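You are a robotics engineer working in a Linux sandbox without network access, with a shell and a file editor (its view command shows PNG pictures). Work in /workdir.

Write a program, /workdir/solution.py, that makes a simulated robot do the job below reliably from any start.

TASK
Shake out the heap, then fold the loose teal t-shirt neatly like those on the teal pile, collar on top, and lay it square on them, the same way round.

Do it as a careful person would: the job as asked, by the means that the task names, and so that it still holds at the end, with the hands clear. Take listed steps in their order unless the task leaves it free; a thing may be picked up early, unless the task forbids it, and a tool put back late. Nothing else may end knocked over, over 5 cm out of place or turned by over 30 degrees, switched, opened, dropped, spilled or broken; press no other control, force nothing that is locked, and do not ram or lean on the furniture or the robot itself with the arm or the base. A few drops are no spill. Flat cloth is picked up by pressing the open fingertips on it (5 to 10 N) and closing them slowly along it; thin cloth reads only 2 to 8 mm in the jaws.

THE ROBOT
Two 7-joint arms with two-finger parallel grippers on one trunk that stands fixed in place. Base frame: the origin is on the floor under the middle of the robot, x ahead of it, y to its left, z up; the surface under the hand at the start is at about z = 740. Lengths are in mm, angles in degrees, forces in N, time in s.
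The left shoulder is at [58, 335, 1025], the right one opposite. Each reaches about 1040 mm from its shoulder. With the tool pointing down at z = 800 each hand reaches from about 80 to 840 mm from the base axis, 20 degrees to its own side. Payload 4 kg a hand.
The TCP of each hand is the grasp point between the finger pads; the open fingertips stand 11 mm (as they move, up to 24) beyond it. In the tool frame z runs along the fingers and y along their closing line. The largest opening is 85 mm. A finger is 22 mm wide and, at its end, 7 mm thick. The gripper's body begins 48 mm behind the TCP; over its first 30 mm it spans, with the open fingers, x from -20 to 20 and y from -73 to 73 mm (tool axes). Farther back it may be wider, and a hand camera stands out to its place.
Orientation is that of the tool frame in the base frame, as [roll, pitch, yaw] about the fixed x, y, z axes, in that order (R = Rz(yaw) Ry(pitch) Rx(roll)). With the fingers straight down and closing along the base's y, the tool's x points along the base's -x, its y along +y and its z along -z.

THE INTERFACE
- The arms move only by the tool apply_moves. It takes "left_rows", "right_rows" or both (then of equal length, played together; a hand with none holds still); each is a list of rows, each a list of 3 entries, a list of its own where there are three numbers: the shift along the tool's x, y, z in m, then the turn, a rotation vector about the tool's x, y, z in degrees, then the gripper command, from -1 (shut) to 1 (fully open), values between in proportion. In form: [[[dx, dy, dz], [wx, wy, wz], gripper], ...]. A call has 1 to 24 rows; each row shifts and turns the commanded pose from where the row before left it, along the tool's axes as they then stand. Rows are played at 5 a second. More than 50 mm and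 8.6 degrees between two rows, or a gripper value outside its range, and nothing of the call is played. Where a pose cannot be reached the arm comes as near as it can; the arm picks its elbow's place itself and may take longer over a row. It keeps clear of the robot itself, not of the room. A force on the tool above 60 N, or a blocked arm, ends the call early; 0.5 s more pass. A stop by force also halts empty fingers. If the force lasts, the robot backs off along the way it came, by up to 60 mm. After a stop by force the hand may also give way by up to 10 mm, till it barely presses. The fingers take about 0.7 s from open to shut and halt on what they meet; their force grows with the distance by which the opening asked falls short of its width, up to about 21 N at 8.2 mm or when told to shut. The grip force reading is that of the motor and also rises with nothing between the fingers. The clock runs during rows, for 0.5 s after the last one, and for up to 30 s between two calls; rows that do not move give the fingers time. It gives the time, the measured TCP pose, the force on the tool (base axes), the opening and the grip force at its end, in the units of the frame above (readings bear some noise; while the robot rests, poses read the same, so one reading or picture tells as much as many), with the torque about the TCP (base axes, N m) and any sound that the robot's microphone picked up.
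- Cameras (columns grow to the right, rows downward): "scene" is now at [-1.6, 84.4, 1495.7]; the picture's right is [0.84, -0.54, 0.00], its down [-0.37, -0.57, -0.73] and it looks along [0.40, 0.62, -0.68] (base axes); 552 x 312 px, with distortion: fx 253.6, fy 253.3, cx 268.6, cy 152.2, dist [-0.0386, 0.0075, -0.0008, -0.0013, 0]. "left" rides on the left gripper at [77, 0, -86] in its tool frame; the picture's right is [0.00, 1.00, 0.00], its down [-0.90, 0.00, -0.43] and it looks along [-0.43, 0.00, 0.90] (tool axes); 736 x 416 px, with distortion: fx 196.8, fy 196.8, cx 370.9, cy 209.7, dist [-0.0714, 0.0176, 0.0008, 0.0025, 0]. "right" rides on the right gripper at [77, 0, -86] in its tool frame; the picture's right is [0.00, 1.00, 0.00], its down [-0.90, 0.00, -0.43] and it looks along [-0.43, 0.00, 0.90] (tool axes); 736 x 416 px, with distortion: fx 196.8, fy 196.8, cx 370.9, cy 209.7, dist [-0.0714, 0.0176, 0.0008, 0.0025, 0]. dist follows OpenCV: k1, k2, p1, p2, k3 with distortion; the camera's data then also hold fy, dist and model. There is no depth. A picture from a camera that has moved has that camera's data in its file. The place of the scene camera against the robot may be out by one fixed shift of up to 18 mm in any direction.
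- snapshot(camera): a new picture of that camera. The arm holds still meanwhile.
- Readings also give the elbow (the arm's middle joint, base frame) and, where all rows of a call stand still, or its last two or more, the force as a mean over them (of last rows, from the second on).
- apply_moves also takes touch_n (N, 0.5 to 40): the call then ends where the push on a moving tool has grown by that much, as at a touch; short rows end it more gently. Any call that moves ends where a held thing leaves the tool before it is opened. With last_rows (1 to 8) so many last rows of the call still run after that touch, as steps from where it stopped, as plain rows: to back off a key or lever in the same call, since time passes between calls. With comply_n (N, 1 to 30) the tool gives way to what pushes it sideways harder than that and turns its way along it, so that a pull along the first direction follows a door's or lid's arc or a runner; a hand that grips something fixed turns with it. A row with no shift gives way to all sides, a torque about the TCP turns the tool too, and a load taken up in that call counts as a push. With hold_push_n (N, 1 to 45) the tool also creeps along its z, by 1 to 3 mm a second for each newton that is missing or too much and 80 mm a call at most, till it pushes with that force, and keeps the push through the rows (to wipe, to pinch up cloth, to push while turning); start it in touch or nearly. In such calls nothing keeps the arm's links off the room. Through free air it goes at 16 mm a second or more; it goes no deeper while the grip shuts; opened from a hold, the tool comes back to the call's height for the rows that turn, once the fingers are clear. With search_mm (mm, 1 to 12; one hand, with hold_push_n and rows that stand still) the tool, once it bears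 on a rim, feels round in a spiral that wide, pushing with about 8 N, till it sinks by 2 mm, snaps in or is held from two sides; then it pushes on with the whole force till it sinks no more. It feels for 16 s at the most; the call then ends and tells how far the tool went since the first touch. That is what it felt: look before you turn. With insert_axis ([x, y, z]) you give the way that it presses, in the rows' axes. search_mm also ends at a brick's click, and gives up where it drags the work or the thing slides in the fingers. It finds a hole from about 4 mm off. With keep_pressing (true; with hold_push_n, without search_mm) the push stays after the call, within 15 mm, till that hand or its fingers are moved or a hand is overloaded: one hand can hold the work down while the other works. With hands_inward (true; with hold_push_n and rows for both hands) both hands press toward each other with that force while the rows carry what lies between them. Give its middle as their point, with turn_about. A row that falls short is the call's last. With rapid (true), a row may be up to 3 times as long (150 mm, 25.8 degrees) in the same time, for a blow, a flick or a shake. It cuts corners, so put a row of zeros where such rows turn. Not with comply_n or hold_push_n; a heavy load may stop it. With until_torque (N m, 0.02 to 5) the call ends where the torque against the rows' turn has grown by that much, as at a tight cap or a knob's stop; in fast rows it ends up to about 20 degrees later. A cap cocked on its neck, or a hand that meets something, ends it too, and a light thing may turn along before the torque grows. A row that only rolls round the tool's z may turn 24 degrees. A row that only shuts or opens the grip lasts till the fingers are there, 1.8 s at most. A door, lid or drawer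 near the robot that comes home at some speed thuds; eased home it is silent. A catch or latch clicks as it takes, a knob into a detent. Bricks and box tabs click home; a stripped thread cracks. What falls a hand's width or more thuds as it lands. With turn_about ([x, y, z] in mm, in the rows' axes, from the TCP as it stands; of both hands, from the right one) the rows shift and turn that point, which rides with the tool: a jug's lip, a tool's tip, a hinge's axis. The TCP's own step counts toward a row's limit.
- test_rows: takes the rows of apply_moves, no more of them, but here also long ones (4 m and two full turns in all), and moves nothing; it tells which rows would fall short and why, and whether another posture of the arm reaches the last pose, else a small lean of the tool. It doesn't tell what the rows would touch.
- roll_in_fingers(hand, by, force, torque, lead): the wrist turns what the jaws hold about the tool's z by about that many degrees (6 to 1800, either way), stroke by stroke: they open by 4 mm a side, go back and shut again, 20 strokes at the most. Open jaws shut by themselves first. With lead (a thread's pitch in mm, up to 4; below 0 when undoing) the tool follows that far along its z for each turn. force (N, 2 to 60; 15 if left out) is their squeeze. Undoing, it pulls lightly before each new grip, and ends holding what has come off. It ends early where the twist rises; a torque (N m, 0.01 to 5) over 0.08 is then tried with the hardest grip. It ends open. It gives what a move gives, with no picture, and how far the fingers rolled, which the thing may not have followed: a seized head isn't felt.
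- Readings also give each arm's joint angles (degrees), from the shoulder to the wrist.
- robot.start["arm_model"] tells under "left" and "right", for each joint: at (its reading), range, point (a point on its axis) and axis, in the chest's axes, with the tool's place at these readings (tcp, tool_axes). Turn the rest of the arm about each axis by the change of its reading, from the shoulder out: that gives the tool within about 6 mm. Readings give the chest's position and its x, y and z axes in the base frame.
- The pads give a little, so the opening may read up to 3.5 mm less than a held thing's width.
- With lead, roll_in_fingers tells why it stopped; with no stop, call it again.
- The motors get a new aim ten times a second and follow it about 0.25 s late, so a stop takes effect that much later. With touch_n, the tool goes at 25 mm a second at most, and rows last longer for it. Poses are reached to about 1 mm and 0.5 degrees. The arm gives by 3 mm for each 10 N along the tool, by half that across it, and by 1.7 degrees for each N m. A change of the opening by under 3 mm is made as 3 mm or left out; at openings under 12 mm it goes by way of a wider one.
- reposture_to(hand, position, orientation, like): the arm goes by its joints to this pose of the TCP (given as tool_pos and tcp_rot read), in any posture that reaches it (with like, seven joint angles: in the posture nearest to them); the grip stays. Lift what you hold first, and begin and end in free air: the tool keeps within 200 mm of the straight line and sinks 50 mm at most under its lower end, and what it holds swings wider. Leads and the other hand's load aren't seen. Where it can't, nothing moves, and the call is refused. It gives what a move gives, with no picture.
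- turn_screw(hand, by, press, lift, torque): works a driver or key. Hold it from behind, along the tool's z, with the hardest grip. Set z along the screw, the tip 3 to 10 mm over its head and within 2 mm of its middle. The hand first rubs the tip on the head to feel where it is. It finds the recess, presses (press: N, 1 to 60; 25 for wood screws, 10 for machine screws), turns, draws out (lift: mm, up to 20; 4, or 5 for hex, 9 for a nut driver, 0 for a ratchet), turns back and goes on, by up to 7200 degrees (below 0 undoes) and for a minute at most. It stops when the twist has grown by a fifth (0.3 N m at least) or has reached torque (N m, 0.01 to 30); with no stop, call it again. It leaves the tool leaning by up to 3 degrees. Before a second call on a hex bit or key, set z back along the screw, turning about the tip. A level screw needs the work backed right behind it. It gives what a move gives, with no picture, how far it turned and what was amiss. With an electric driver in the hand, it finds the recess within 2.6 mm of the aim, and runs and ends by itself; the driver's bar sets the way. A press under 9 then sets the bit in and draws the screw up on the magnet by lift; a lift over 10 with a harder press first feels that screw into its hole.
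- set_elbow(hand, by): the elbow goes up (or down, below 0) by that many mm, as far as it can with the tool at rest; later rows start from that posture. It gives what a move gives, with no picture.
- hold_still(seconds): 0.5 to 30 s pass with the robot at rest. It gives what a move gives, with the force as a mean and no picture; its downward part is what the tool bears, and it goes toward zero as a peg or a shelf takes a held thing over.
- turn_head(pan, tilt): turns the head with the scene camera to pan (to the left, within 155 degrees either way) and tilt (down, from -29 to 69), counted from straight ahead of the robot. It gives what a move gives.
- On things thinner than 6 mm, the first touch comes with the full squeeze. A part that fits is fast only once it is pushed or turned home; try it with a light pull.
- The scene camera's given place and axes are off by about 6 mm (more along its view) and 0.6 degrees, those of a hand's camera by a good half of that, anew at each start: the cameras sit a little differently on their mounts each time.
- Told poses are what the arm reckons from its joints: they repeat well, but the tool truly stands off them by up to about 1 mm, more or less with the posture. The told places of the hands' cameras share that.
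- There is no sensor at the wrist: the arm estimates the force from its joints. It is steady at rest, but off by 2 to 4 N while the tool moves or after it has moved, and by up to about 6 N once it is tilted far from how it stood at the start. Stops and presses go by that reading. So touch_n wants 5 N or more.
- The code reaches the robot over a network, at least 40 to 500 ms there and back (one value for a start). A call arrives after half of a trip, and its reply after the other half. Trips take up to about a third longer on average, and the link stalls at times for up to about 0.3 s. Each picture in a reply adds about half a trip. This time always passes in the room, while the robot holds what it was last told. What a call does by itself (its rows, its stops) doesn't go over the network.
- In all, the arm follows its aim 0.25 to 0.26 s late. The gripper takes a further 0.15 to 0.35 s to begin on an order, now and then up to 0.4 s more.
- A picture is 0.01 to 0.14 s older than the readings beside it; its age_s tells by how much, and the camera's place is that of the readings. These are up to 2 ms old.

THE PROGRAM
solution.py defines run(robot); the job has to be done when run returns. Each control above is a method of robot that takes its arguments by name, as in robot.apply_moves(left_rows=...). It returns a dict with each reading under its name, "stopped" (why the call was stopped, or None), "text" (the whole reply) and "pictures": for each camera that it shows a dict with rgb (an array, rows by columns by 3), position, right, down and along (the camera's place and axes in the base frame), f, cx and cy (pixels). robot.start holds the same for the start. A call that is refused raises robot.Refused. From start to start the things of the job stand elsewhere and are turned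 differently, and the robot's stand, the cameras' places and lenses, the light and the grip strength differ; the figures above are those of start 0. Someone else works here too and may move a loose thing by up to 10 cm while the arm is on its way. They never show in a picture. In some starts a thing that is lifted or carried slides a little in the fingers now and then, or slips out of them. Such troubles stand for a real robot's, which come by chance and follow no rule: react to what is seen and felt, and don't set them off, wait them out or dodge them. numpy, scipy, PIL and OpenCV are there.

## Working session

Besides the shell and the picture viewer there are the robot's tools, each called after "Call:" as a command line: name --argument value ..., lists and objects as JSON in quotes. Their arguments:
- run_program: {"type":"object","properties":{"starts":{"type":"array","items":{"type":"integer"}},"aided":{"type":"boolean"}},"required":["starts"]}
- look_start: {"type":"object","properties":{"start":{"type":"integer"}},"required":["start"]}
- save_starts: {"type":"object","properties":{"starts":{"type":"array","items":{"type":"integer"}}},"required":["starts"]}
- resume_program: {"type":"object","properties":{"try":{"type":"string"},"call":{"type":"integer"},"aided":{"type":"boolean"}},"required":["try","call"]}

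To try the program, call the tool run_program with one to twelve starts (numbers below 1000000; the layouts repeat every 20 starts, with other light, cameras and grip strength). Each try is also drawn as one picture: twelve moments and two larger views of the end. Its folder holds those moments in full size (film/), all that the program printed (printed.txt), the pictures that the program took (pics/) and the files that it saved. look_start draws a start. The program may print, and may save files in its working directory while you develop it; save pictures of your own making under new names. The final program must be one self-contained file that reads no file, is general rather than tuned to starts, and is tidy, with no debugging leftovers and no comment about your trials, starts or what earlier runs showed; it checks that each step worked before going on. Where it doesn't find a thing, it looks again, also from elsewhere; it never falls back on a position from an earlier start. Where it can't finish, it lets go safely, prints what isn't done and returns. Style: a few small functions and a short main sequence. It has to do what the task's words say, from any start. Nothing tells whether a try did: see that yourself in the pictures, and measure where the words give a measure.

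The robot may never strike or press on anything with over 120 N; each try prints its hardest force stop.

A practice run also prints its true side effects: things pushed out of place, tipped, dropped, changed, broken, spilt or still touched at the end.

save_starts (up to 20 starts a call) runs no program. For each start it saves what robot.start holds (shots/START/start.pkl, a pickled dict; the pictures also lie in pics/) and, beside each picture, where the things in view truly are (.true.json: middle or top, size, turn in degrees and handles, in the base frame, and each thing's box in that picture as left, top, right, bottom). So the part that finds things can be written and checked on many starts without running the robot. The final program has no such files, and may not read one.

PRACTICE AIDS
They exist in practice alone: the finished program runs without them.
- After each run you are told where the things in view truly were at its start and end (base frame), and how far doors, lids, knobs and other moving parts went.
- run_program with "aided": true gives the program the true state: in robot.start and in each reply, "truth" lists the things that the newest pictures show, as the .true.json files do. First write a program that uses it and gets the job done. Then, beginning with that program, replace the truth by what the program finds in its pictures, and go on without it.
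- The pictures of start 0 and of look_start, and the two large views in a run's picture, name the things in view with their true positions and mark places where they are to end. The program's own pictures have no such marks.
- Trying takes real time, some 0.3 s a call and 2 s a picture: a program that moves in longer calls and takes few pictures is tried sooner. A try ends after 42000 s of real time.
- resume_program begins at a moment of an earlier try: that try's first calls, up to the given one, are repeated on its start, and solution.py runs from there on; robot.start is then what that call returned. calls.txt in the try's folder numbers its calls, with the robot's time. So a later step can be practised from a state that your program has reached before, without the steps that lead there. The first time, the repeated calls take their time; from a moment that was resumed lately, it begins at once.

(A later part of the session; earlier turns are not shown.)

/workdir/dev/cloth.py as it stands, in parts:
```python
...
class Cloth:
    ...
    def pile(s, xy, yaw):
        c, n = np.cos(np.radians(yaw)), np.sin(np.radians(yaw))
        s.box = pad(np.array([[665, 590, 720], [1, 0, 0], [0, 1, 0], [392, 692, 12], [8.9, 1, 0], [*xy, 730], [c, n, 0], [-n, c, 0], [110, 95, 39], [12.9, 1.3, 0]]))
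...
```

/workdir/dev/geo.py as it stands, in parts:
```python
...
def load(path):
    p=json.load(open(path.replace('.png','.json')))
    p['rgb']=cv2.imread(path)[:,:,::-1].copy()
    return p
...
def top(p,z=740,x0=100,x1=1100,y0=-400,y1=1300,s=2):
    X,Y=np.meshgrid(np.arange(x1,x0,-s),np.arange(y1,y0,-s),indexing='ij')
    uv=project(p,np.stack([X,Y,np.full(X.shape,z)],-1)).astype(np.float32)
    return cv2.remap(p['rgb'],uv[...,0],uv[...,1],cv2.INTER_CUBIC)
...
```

```bash
cd /workdir/dev; cat rig.py exp3.py kin.py geo.py fake.py
```

```text
import time, os, pickle, re
import numpy as np, cv2
from scipy.spatial.transform import Rotation as Rot

DOWN = Rot.from_euler('xyz', [180, 0, 180], degrees=True)
HANDS = ('left', 'right')
def P(xyz, yaw=-180, lean=0, toward=0):
    a = np.radians(toward)
    return np.array([*xyz, yaw, lean * np.sin(a), -lean * np.cos(a)], float)
def rot(p):
    return Rot.from_rotvec([p[4], p[5], 0], degrees=True) * Rot.from_euler('z', p[3], degrees=True) * DOWN
def tip(w):
    return 24 - 57.15 * (1 - np.sqrt(1 - ((w / 2 - 5) / 57.15) ** 2))

LOG = open('log.txt', 'a', buffering=1)
def log(*a, end='\n', flush=True): print(*a, file=LOG, end=end)
def ints(v): return ' '.join('%d' % round(x) for x in v)
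def params(p, R, near):
    z = R.apply([0, 0, 1.]); ax = np.cross([0, 0, -1.], z); n = np.linalg.norm(ax)
    v = ax / max(n, 1e-9) * np.degrees(np.arctan2(n, -z[2]))
    yaw = (Rot.from_rotvec(-v, degrees=True) * R * DOWN.inv()).as_rotvec(degrees=True)[2]
    return np.array([*p, (yaw - near + 180) % 360 - 180 + near, v[0], v[1]])
class Rig:
    def __init__(s, robot):
        s.robot = robot; s.last = robot.start
        s.w = {h: 85.0 if s.last[h + '_grip_width'] > 30 else 0.0 for h in HANDS}
        s.aim = {}
        for h in HANDS:
            s.aim[h] = params(*s.pose(h), -160)
        s.truth = None; s.pics = []
    def pose(s, h):
        return np.array(s.last[h + '_tool_pos'], float), Rot.from_euler('xyz', s.last[h + '_tcp_rot'], degrees=True)
    def call(s, name, **kw):
        t = time.time()
        r = getattr(s.robot, name)(**kw)
        dt = ''
        if 'left_tool_pos' in r: dt = '%.1f' % (r['time'] - s.last['time']); s.last = r
        log(name[:5], len(kw.get('left_rows', kw.get('right_rows', []))), 'real %.0f' % (time.time() - t), 'dt', dt, 't', r.get('time'), end=' ')
        if dt:
            for h in HANDS:
                if h + '_rows' in kw or kw.get('hand') == h:
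                    log('|', h[0].upper(), ints(r[h + '_tool_pos']), 'err %.0f' % np.linalg.norm(np.array(r[h + '_tool_pos']) - s.aim[h][:3]), 'F', ints(r[h + '_wrist_force']), 'w', r[h + '_grip_width'], 'q', ints(r[h + '_joint angles']), end=' ')
        log(r.get('stopped') or '')
        extra = [l for l in r.get('text', '').split('\n') if not re.match(r'(time|left_|right_|chest|head|left joints|right joints|taken|truth|pictures)', l)]
        if extra: log('   note', ' / '.join(extra)[:400])
        return r
    def look(s, cam):
        r = s.call('snapshot', camera=cam)
        for t in r.get('truth') or []:
            if t['name'] == 'teal t-shirt': s.truth = t; log('   truth', [ints(c) for c in t['own_corners']], 'neck', ints(t['neck']), 'mid', ints(t['centre']), 'open', t['lies_open'])
        return r['pictures'][cam]
    def move(s, step=75, opts={}, **ways):
        """ways: hand -> list of (pose|None, opening|None[, rows]) legs"""
        rapid = step > 50 and 'hold_push_n' not in opts
        step = step if rapid else min(step, 49); turn = 11 if rapid else 8.2
        rows = {h: [] for h in ways}; at = {h: s.pose(h) for h in ways}
        for legs in zip(*ways.values()):
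            ends = {h: s.aim[h] if l[0] is None else l[0] for h, l in zip(ways, legs)}
            n = max([1] + [l[2] for l in legs if len(l) > 2])
            for h in ways:
                d = ends[h] - s.aim[h]
                n = max(n, int(np.ceil(np.linalg.norm(d[:3]) / step)), int(np.ceil(np.linalg.norm(d[3:]) / turn)))
            for h, l in zip(ways, legs):
                w = s.w[h] if l[1] is None else l[1]
                for f in np.arange(1, n + 1) / n:
                    q = s.aim[h] + (ends[h] - s.aim[h]) * f; Q = rot(q); p, R = at[h]
                    rows[h].append([(R.inv().apply(q[:3] - p) / 1000).tolist(), (R.inv() * Q).as_rotvec(degrees=True).tolist(), float((s.w[h] + (w - s.w[h]) * f) / 42.5 - 1)])
                    at[h] = q[:3], Q
                s.aim[h] = ends[h].copy(); s.w[h] = w
        n = len(next(iter(rows.values())))
        for i in range(0, n, 24):
            r = s.call('apply_moves', **{h + '_rows': v[i:i + 24] for h, v in rows.items()}, **opts, **({'rapid': True} if rapid else {}))
            if r['stopped']: break
        for h in ways:
            q = params(*s.pose(h), s.aim[h][3])
            if np.linalg.norm(q - s.aim[h]) > 4 or opts: s.aim[h] = q
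        return r
    def joints(s, h, p, like):
        s.aim[h] = p.copy()
        return s.call('reposture_to', hand=h, position=p[:3].tolist(), orientation=rot(p).as_euler('xyz', degrees=True).tolist(), like=[float(x) for x in like])
def up(p, dz=0, dx=0, dy=0):
    q = p.copy(); q[:3] += [dx, dy, dz]; return q
YAW = {'left': -90, 'right': -270}; SIDE = {'left': 1, 'right': -1}
HANG = {'left': P([590, 140, 1490], -90, 62, -20), 'right': P([560, 90, 1490], -270, 76, 42)}
def beside(h, p): return P(p, YAW[h], 55, -90 * SIDE[h])
def carry(h, x, y, z, lean): return P([x, y, z], YAW[h], lean, {'left': -10, 'right': 25}[h])
def sway(p, a=70): return [(up(p, 0, 0, a), None, 1), (up(p, 0, 0, -a), None, 1), (up(p, 0, 0, a), None, 1), (up(p, 0, 0, -a), None, 1), (p, None, 1), (None, None, 2)]
def lay(g, half, y, length, away):
    if away: way = [(400, 1280, 25), (400, 760 + length - 60, 15), (400 + length - 120, 800, 42), (400 + length - 100, 772, 42)]
    else: way = [(770, 1280, 50), (770, 760 + length - 60, 45), (max(350, 830 - length), 800, 0), (max(330, 810 - length), 772, 0)]
    g.move(60, **{h: [(carry(h, x, y + SIDE[h] * half, z, l), None) for x, z, l in way] for h in HANDS})
def free(g, hands=HANDS):
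    g.move(40, **{h: [(None, 50)] for h in hands})
    view = {'left': P([480, 420, 1200], -90, 0, 0), 'right': P([440, -100, 1180], -270, 15, 30)}
    g.move(**{h: [(up(g.aim[h], 70, 0, 15 * SIDE[h]), None), (view[h], 85)] for h in hands})
def spread(g, half, y):
    g.move(**{h: [(carry(h, 560, y + SIDE[h] * half, 1310, 42), None), (None, None, 1)] for h in HANDS})
    g.look('scene')
    for i in range(4):
        f = g.last['right_wrist_force'][1] - g.last['left_wrist_force'][1]
        log('half', half, 'tension', f)
        if f > 7 or i == 3: break
        half += 10
        g.move(40, **{h: [(carry(h, 560, y + SIDE[h] * half, 1310, 42), None), (None, None, 2)] for h in HANDS})
    g.look('scene')
    g.move(140, **{h: [(up(g.aim[h], -70), None), (g.aim[h].copy(), None)] * 2 for h in HANDS})
    return half
def run(robot):
    start = int(re.search(r'start(\d+)', os.getcwd()).group(1))
    kind = ['hem', 'diag', 'sleeve', 'diag', 'hem', 'diag'][start % 6]; log(kind)
    g = Rig(robot)
    mid = [x for x in robot.start['truth'] if x['name'] == 'teal t-shirt'][0]['centre']
    g.move(left=[(P([*mid[:2], 900], -90), 45)], right=[(P([480, -80, 1080], -200, 10, 90), 85)])
    g.call('turn_head', pan=15, tilt=42)
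    z = [790, 800, 810, 795][start % 4]
    for dz in (0, 15, 30):
        g.move(49, left=[(P([*mid[:2], z - dz], -90), 45), (None, 0), (P([*mid[:2], 900], -90), 0)])
        if g.last['left_grip_width'] > 1.2: break
    h, o = 'left', 'right'
    g.move(left=[(HANG[h], None)], right=[(beside(o, [560, -80, 1000]), 85)])
    for cycle in range(4):
        g.move(141, **{h: sway(HANG[h])})
        g.look('scene')
        if g.last[h + '_grip_width'] < .5: log('lost'); return
        tcp = g.pose(h)[0]; C = np.array(g.truth['own_corners']); d = np.linalg.norm(C - tcp, axis=1); log('dist', ints(d))
        k = int(np.argmin(d)); j = int(np.argmin(C[:, 2])); last = cycle == 3
        if d[k] < 60 and d.max() > 520:
            if kind == 'diag': last = True
            elif (kind == 'hem') == (k < 2): last = True; j = k ^ 1
        if j != np.argmin(C[:, 2]):
            u = C[j] - tcp; turn = (90 * SIDE[o] - np.degrees(np.arctan2(u[1], u[0])) + 180) % 360 - 180
            q = HANG[h].copy(); q[3] += turn
            if not -340 < q[3] < -20: q[3] = min([np.clip(q[3] + k360, -320, -40) for k360 in (-360, 0, 360)], key=lambda y: abs((y - q[3] + 180) % 360 - 180))
            g.move(**{h: [(q, None), (None, None, 2)]}); g.look('scene'); C = np.array(g.truth['own_corners'])
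        b = beside(o, C[j] + [0, -3 * SIDE[o], 12]); b[2] = max(b[2], 795)
        g.move(**{o: [(up(b, 20, -90, 150 * SIDE[o]), 85)]}); g.look(o)
        g.move(**{o: [(up(b, 20, 0, 110 * SIDE[o]), 85)]}); g.look(o)
        C = np.array(g.truth['own_corners']); b = beside(o, C[j] + [0, -3 * SIDE[o], 12]); b[2] = max(b[2], 795)
        g.move(45, **{o: [(b, 70), (None, 0)]})
        half = np.linalg.norm(b[:3] - tcp) / 2 - 15; y = 245 if half > 250 else 200
        if last: break
        mids = {k: carry(k, 560, 170 + SIDE[k] * min(max(half - 10, 110), 260), 1230, 35) for k in HANDS}
        g.move(**{k: [(mids[k], None)] for k in HANDS})
        g.move(40, **{h: [(None, 85)]})
        h, o = o, h
        g.move(**{o: [(up(mids[o], -40, 0, 70 * SIDE[o]), None), (beside(o, [560, 110 + 230 * SIDE[o], 1000]), None)], h: [(None, None), (HANG[h], None)]})
    half = spread(g, half, y)
    if kind == 'diag':
        lay(g, half, y, 340, start % 4 == 1); free(g); g.look('left'); g.look('right'); g.look('scene')
        C = np.array(g.truth['own_corners'])[:2]; C = C[np.argsort(-C[:, 1] + .3 * C[:, 0])]; goal = {}
        for k, c in zip(HANDS, C):
            u = (np.array(g.truth['centre']) - c)[:2]; xy = c[:2] + 14 * u / np.linalg.norm(u)
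            s = np.array([58, 335 * SIDE[k]]); r = xy - s
            goal[k] = P([*xy, 740 + tip(45) + 1], YAW[k], np.clip((np.linalg.norm(r) - 620) / 5, 0, 55), np.degrees(np.arctan2(r[1], r[0])))
        g.move(**{k: [(up(goal[k], 80), 45), (up(goal[k], 3), 45, 3)] for k in HANDS})
        g.move(40, {'hold_push_n': 6}, **{k: [(None, 45, 1), (None, 0, 4)] for k in HANDS})
        g.move(**{k: [(up(g.aim[k], 150), None)] for k in HANDS})
        y = 200; half = spread(g, 155, y)
    lay(g, half, y, 490, start % 2 == 0 and start % 4 != 0); free(g); g.look('left'); g.look('right'); g.look('scene')
    g.move(left=[(P([560, 250, 1300], -180, 25, 0), 85)]); g.look('left')
    g.call('hold_still', seconds=1)
import numpy as np, pickle
from scipy.spatial.transform import Rotation as Rot
M=pickle.load(open('/workdir/shots/0/start.pkl','rb'))['arm_model']
CH=np.array([0,0,1024.8])
def rodr(a,t):
    K=np.array([[0,-a[2],a[1]],[a[2],0,-a[0]],[-a[1],a[0],0]]); return np.eye(3)+np.sin(t)*K+(1-np.cos(t))*K@K
class Arm:
    def __init__(s,h,q=None):
        m=M[h]; s.h=h; s.at=np.array(m['at']); s.rng=np.array(m['range']); s.pt=np.array(m['point'])+CH
        s.ax=np.array(m['axis']); s.ax/=np.linalg.norm(s.ax,axis=1)[:,None]
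        s.tcp=np.array(m['tcp'])+CH; s.R0=Rot.from_matrix(np.array(m['tool_axes']).T).as_matrix()
        s.q=np.array(q if q is not None else s.at,float)
    def fk(s,q):
        R=np.eye(3); t=np.zeros(3); P=[];A=[]
        for i in range(7):
            P.append(R@s.pt[i]+t); A.append(R@s.ax[i])
            Ri=rodr(s.ax[i],np.radians(q[i]-s.at[i])); t=R@(s.pt[i]-Ri@s.pt[i])+t; R=R@Ri
        return R@s.tcp+t,R@s.R0,np.array(P),np.array(A)
    def ik(s,p,R,it=30):
        q=s.q.copy()
        for k in range(it):
            x,Q,P,A=s.fk(q)
            e=np.r_[(p-x)/300,Rot.from_matrix(R@Q.T).as_rotvec()]
            if np.abs(e).max()<1e-3 and k>1: break
            J=np.vstack([np.cross(A,x-P).T/300,A.T])
            mid=s.rng.mean(1); half=(s.rng[:,1]-s.rng[:,0])/2; u=(q-mid)/half
            g=-0.03*u**9
            Je=np.cross(A[:3],P[3]-P[:3])[:,2]/400; g[:3]+=0.01*Je
            w=np.ones(7)
            for _ in range(3):
                Jw=J*w; Ji=Jw.T@np.linalg.inv(Jw@Jw.T+2e-3*np.eye(6))
                dq=Ji@e+((np.eye(7)-Ji@Jw)@(g*w) if k<2 else 0)
                bad=((q>=s.rng[:,1]-1e-6)&(dq>0))|((q<=s.rng[:,0]+1e-6)&(dq<0))
                if not bad.any(): break
                w[bad]=0
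            dq*=min(1,0.3/np.abs(dq).max()) if np.abs(dq).max()>0 else 0
            q=np.clip(q+np.degrees(dq),s.rng[:,0],s.rng[:,1])
        s.q=q; x,Q,P,A=s.fk(q); s.P=P
        return x,Q
    def go(s,p,R,n=20):
        x,Q,_,_=s.fk(s.q); Q=Rot.from_matrix(Q); worst=0
        for f in np.arange(1,n+1)/n:
            t=x+(np.array(p)-x)*f; T=(Q*Rot.from_rotvec((Q.inv()*R).as_rotvec()*f)).as_matrix()
            y,Y=s.ik(t,T); worst=max(worst,np.linalg.norm(y-t))
        return round(worst,1), np.round(s.q).tolist(), np.round(s.P[3]).tolist(), np.round(s.P[5]).tolist()
DOWN = Rot.from_euler('xyz', [180, 0, 180], degrees=True)
def tool(yaw=0, lean=0, toward=0):
    a = np.radians(toward)
    return Rot.from_rotvec(np.radians(lean) * np.array([np.sin(a), -np.cos(a), 0])) * Rot.from_euler('z', yaw, degrees=True) * DOWN
import numpy as np, cv2, json, pickle
def load(path):
    p=json.load(open(path.replace('.png','.json')))
    p['rgb']=cv2.imread(path)[:,:,::-1].copy()
    return p
def project(p,P):
    P=np.asarray(P,float)-np.array(p['position'])
    z=P@np.array(p['along']); x=P@np.array(p['right'])/z; y=P@np.array(p['down'])/z
    k1,k2,p1,p2,k3=p['dist']; r2=x*x+y*y; g=1+k1*r2+k2*r2*r2+k3*r2**3
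    u=x*g+2*p1*x*y+p2*(r2+2*x*x); v=y*g+p1*(r2+2*y*y)+2*p2*x*y
    out=np.stack([u*p['f']+p['cx'],v*p['fy']+p['cy']],-1)
    out[z<=1]=-1000
    return out
def rays(p,uv):
    K=np.array([[p['f'],0,p['cx']],[0,p['fy'],p['cy']],[0,0,1]])
    n=cv2.undistortPointsIter(np.asarray(uv,float).reshape(-1,1,2),K,np.array(p['dist'],float),None,None,(3,50,1e-9)).reshape(-1,2)
    return n[:,:1]*np.array(p['right'])+n[:,1:]*np.array(p['down'])+np.array(p['along'])
def onplane(p,uv,z):
    r=rays(p,uv); o=np.array(p['position'])
    return o+r*((z-o[2])/r[:,2])[:,None]
def top(p,z=740,x0=100,x1=1100,y0=-400,y1=1300,s=2):
    X,Y=np.meshgrid(np.arange(x1,x0,-s),np.arange(y1,y0,-s),indexing='ij')
    uv=project(p,np.stack([X,Y,np.full(X.shape,z)],-1)).astype(np.float32)
    return cv2.remap(p['rgb'],uv[...,0],uv[...,1],cv2.INTER_CUBIC)
def grid(im,x0=100,x1=1100,y0=-400,y1=1300,s=2,step=100):
    im=im.copy()
    for x in range(int(np.ceil(x0/step))*step,x1,step):
        r=int((x1-x)/s); cv2.line(im,(0,r),(12,r),(255,255,0),1); cv2.putText(im,str(x),(14,r+4),0,.35,(255,255,0),1)
        for y in range(int(np.ceil(y0/step))*step,y1,step): cv2.circle(im,(int((y1-y)/s),r),1,(255,0,0),-1)
    for y in range(int(np.ceil(y0/step))*step,y1,step):
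        c=int((y1-y)/s); cv2.putText(im,str(y),(c-10,10),0,.35,(255,255,0),1)
    return im
import sys,os,pickle,numpy as np,importlib.util
sys.path.insert(0,'/workdir/dev')
from kin import *
class Refused(Exception): pass
class Fake:
    Refused=Refused
    def __init__(s,n):
        import json
        s.start=pickle.load(open(f'/workdir/shots/{n}/start.pkl','rb')); s.start['truth']=json.load(open(f'/workdir/shots/{n}/pics/000_scene.true.json'))['things']
        s.arm={h:Arm(h,s.start[h+'_joint angles']) for h in ('left','right')}; s.t=0; s.w={'left':85,'right':85}
    def read(s):
        r={'time':round(s.t,1),'stopped':None,'text':''}
        for h,a in s.arm.items():
            p,R,_,_=a.fk(a.q); r.update({h+'_tool_pos':p.round(1).tolist(),h+'_tcp_rot':Rot.from_matrix(R).as_euler('xyz',degrees=True),h+'_wrist_force':[0,0,0],h+'_grip_width':max(s.w[h],2),h+'_joint angles':a.q})
        return r
    def apply_moves(s,rapid=False,**kw):
        for h,a in s.arm.items():
            if h+'_rows' not in kw: continue
            bad=0; p,R,_,_=a.fk(a.q); assert len(kw[h+'_rows'])<=24
            for d,w,g in kw[h+'_rows']:
                k=3 if rapid else 1
                assert np.linalg.norm(d)<=.05*k and np.linalg.norm(w)<=8.6*k and -1<=g<=1,(d,w,g)
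                p=p+R@d*1000; R=R@Rot.from_rotvec(w,degrees=True).as_matrix(); x,_=a.ik(p,R); s.w[h]=(g+1)*42.5
                if np.linalg.norm(x-p)>6 and not bad: bad=1; print('   SHORT',round(s.t),h,p.round(),np.linalg.norm(x-p).round(),a.q.round())
            n=len(kw[h+'_rows'])
        s.t+=n*.2+.7; return s.read()
    def turn_head(s,**k): s.t+=1.5; return s.read()
    def hold_still(s,seconds): s.t+=seconds+.7; return s.read()
    def snapshot(s,camera):
        s.t+=.3; r=s.read(); p=np.array(max([r['left_tool_pos'],r['right_tool_pos']],key=lambda p:p[2])); C=[p,p+[20,-30,-370],p+[0,0,-500],p+[0,0,-680]]
        if r['left_tool_pos'][2]>1330 and s.t<18: C=[c+[0,0,-100] for c in C[:3]]*2
        if p[2]<1330: C=[np.array(c) for c in [[340,-60,741],[620,150,741],[340,500,741],[650,350,741]]]
        return {'pictures':s.start['pictures'],'truth':[{'name':'teal t-shirt','own_corners':C[:4],'neck':p,'centre':[500,250,750],'lies_open':0}]}
if __name__=='__main__':
    n=int(sys.argv[1]); os.makedirs(f'/tmp/start{n}',exist_ok=True); os.chdir(f'/tmp/start{n}')
    sp=importlib.util.spec_from_file_location('s','/workdir/solution.py'); m=importlib.util.module_from_spec(sp); sp.loader.exec_module(m); m.run(Fake(n))
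```

```bash
cd /workdir; ls runs/007_start4 runs/007_start4/pics runs/007_start4/film; tail -30 runs/007_start4/log.txt | cut -c1-220; cat runs/007_start4/calls.txt | tail -22 | cut -c1-150; python -c "
import json;d=json.load(open('shots/0/pics/000_scene.true.json'));print(json.dumps(d)[:2500])"
```

```text
runs/007_start4:
calls.txt
film
film.png
log.txt
pics
printed.txt
solution.py

runs/007_start4/film:
00_0s.png
01_14s.png
02_18s.png
03_34s.png
04_38s.png
05_53s.png
06_58s.png
07_68s.png
08_71s.png
09_83s.png
10_88s.png
11_94s.png

runs/007_start4/pics:
000_left.json
000_left.png
000_right.json
000_right.png
000_scene.json
000_scene.png
008_scene.json
008_scene.png
010_right.json
010_right.png
012_right.json
012_right.png
020_scene.json
020_scene.png
022_left.json
022_left.png
024_left.json
024_left.png
032_scene.json
032_scene.png
034_scene.json
034_scene.png
036_right.json
036_right.png
038_right.json
038_right.png
042_scene.json
042_scene.png
046_scene.json
046_scene.png
052_left.json
052_left.png
054_right.json
054_right.png
055_scene.json
055_scene.png
057_left.json
057_left.png
apply 2 real 23 dt 1.7 t 64.6 | R 529 -26 1180 err 2 F 3 1 1 w 84.8 q 35 27 47 78 -73 95 -78 
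snaps 0 real 6 dt  t None 
   truth ['560 63 1144', '605 129 1472', '602 114 1074', '617 205 897'] neck 614 119 970 mid 590 133 1139 open 0.11
apply 4 real 47 dt 2.9 t 67.5 | R 561 67 1156 err 1 F 1 1 1 w 1.7 q 40 34 44 72 -78 88 -83 
apply 10 real 79 dt 3.6 t 71.1 | L 560 357 1311 err 1 F -1 0 2 w 1.7 q -1 0 11 72 -16 69 -77 | R 560 41 1311 err 2 F 2 -2 1 w 1.7 q 77 25 71 52 -29 75 -111 
snaps 0 real 5 dt  t None 
   truth ['576 46 1290', '576 344 1293', '597 352 906', '529 51 897'] neck 585 204 822 mid 569 199 1039 open 0.14
half 156.56984729258227 tension -1.6
apply 3 real 27 dt 1.7 t 72.8 | L 560 367 1309 err 1 F -2 0 0 w 1.7 q -2 0 12 72 -17 69 -75 | R 559 34 1310 err 1 F 2 0 1 w 1.7 q 78 24 71 54 -29 74 -110 
half 166.56984729258227 tension -0.1
apply 3 real 24 dt 1.4 t 74.2 | L 559 377 1310 err 1 F -1 0 1 w 1.7 q -3 1 13 72 -19 70 -73 | R 561 24 1310 err 1 F 1 2 0 w 1.7 q 78 23 71 55 -29 73 -109 
half 176.56984729258227 tension 2.0
apply 3 real 23 dt 1.3 t 75.5 | L 560 386 1310 err 0 F -1 -1 1 w 1.7 q -4 1 14 72 -20 70 -72 | R 559 14 1310 err 1 F 2 1 2 w 1.7 q 79 22 72 57 -27 72 -109 
half 186.56984729258227 tension 1.6
snaps 0 real 4 dt  t None 
   truth ['575 18 1290', '576 373 1293', '607 361 908', '523 30 899'] neck 575 204 829 mid 567 200 1047 open 0.11
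apply 4 real 43 dt 2.5 t 78.0 | L 560 386 1310 err 0 F -2 -2 0 w 1.7 q -4 1 14 71 -20 71 -72 | R 561 13 1310 err 1 F 2 0 3 w 1.7 q 79 22 72 57 -28 72 -108 
apply 17 real 109 dt 5.0 t 83.0 | L 330 388 773 err 1 F -2 0 0 w 1.7 q -5 30 10 138 -24 13 -53 | R 330 14 772 err 1 F 2 0 0 w 1.7 q 83 49 49 109 -50 47 -97 
apply 1 real 33 dt 2.2 t 85.2 | L 330 386 772 err 0 F -2 1 -1 w 50.4 q -3 30 11 138 -24 13 -54 | R 329 13 772 err 1 F 1 -1 0 w 50.0 q 83 48 49 110 -51 46 -96 
apply 7 real 9 dt 2.6 t 87.8 | L 480 421 1200 err 1 F -1 1 0 w 85.3 q 5 18 29 58 -9 106 -70 | R 441 -100 1179 err 1 F 1 1 2 w 85.3 q 88 14 76 78 -17 84 -104 
snaps 0 real 3 dt  t None 
   truth ['331 15 748', '299 364 744', '699 428 750', '727 38 741'] neck 787 224 744 mid 570 209 745 open 0.92
snaps 0 real 2 dt  t None 
   truth ['331 15 748', '299 364 744', '699 428 750', '727 38 741'] neck 787 224 744 mid 570 209 745 open 0.92
snaps 0 real 2 dt  t None 
   truth ['331 15 748', '299 364 744', '699 428 750', '727 38 741'] neck 787 224 744 mid 570 209 745 open 0.92
apply 9 real 7 dt 3.8 t 91.6 | L 560 250 1300 err 1 F 0 0 1 w 85.3 q 18 14 10 48 1 93 -8 
snaps 0 real 2 dt  t None 
   truth ['331 15 748', '299 364 744', '699 428 750', '727 38 741'] neck 787 224 744 mid 570 209 745 open 0.92
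hold_ 0 real 4 dt 2.2 t 93.8 
28 60.7 s snapshot
29 62.9 s apply_moves
30 63.2 s snapshot
31 64.6 s apply_moves
32 64.8 s snapshot
33 67.5 s apply_moves
34 71.1 s apply_moves
35 71.3 s snapshot
36 72.8 s apply_moves
37 74.2 s apply_moves
38 75.5 s apply_moves
39 75.8 s snapshot
40 78.0 s apply_moves
41 83.0 s apply_moves
42 85.2 s apply_moves
43 87.8 s apply_moves
44 88.1 s snapshot
45 88.5 s snapshot
46 88.9 s snapshot
47 91.6 s apply_moves
48 91.9 s snapshot
49 93.8 s hold_still
{"time_s": 0.0, "things": [{"name": "teal t-shirt", "centre": [551.0, 436.0, 770.0], "corners": [[435.0, 453.0, 746.0], [569.0, 338.0, 749.0], [660.0, 358.0, 754.0], [543.0, 542.0, 752.0]], "top_z": 828.0, "own_corners": [[631.0, 429.0, 742.0], [557.0, 466.0, 745.0], [549.0, 522.0, 741.0], [621.0, 358.0, 741.0]], "lies_open": 0.17, "neck": [451.0, 444.0, 749.0], "box": [311, 170, 379, 216]}, {"name": "folded teal t-shirt", "centre": [480.0, 846.0, 771.0], "size": [215.0, 244.0, 21.0], "yaw": -68.0, "tilt": 0, "foot_top_z": [761.0, 781.0], "box": [280, 127, 297, 151]}, {"name": "folded teal t-shirt", "centre": [488.0, 856.0, 750.0], "size": [215.0, 244.0, 21.0], "yaw": -71.0, "tilt": 0, "foot_top_z": [738.0, 762.0], "box": [281, 137, 296, 153]}]}
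```

View /workdir/start0/pics/000_left.png

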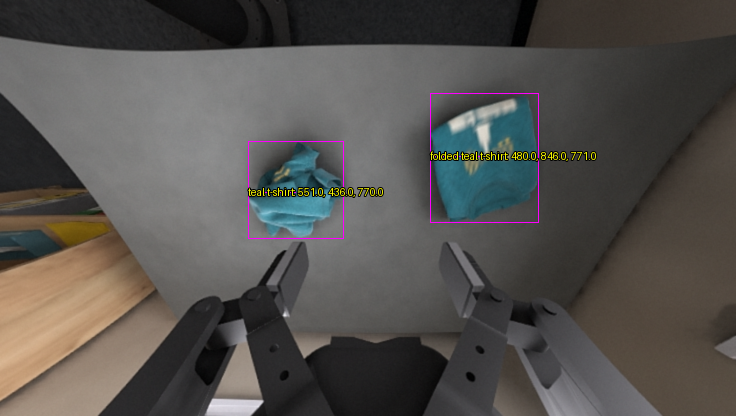

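View /workdir/runs/007_start4/pics/057_left.png

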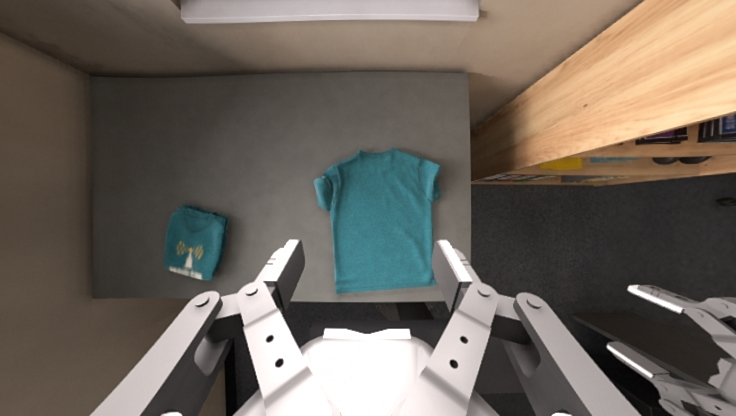

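View /workdir/runs/007_start4/film.png

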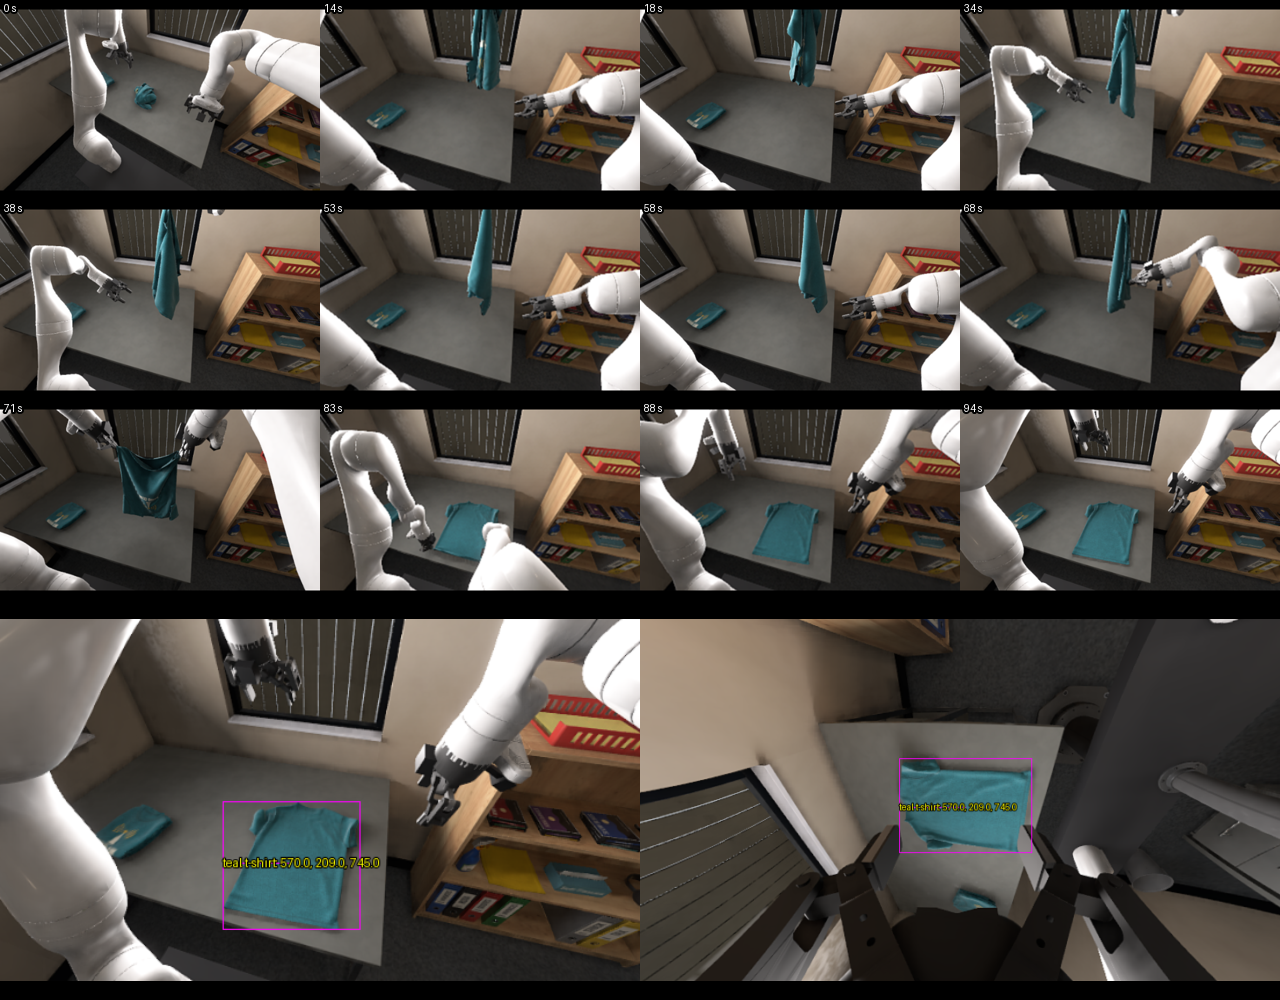

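```bash
cd /workdir
cat > /tmp/m.py <<'E'
import sys,glob; sys.path.insert(0,'/workdir/dev')
from geo import *
T=[]
for s in [0,2,3,4,5,6,7,8,9,10]:
    fs=sorted(glob.glob(f'/workdir/runs/007_start{s}/pics/*_left.png'))
    for f in fs[1:]:
        p=load(f)
        if p['along'][2]<-.8 and p['position'][2]>1250:
            im=top(p,742,230,930,-150,600,2.4); cv2.putText(im,f'{s} {f[-12:-9]}',(4,14),0,.5,(255,255,0),1); T.append(im)
print(len(T))
while len(T)%6: T.append(T[0]*0)
cv2.imwrite('/tmp/a.jpg',np.vstack([np.hstack(T[i:i+6]) for i in range(0,len(T),6)])[:,:,::-1])
E
python /tmp/m.py
```

```text
24
```

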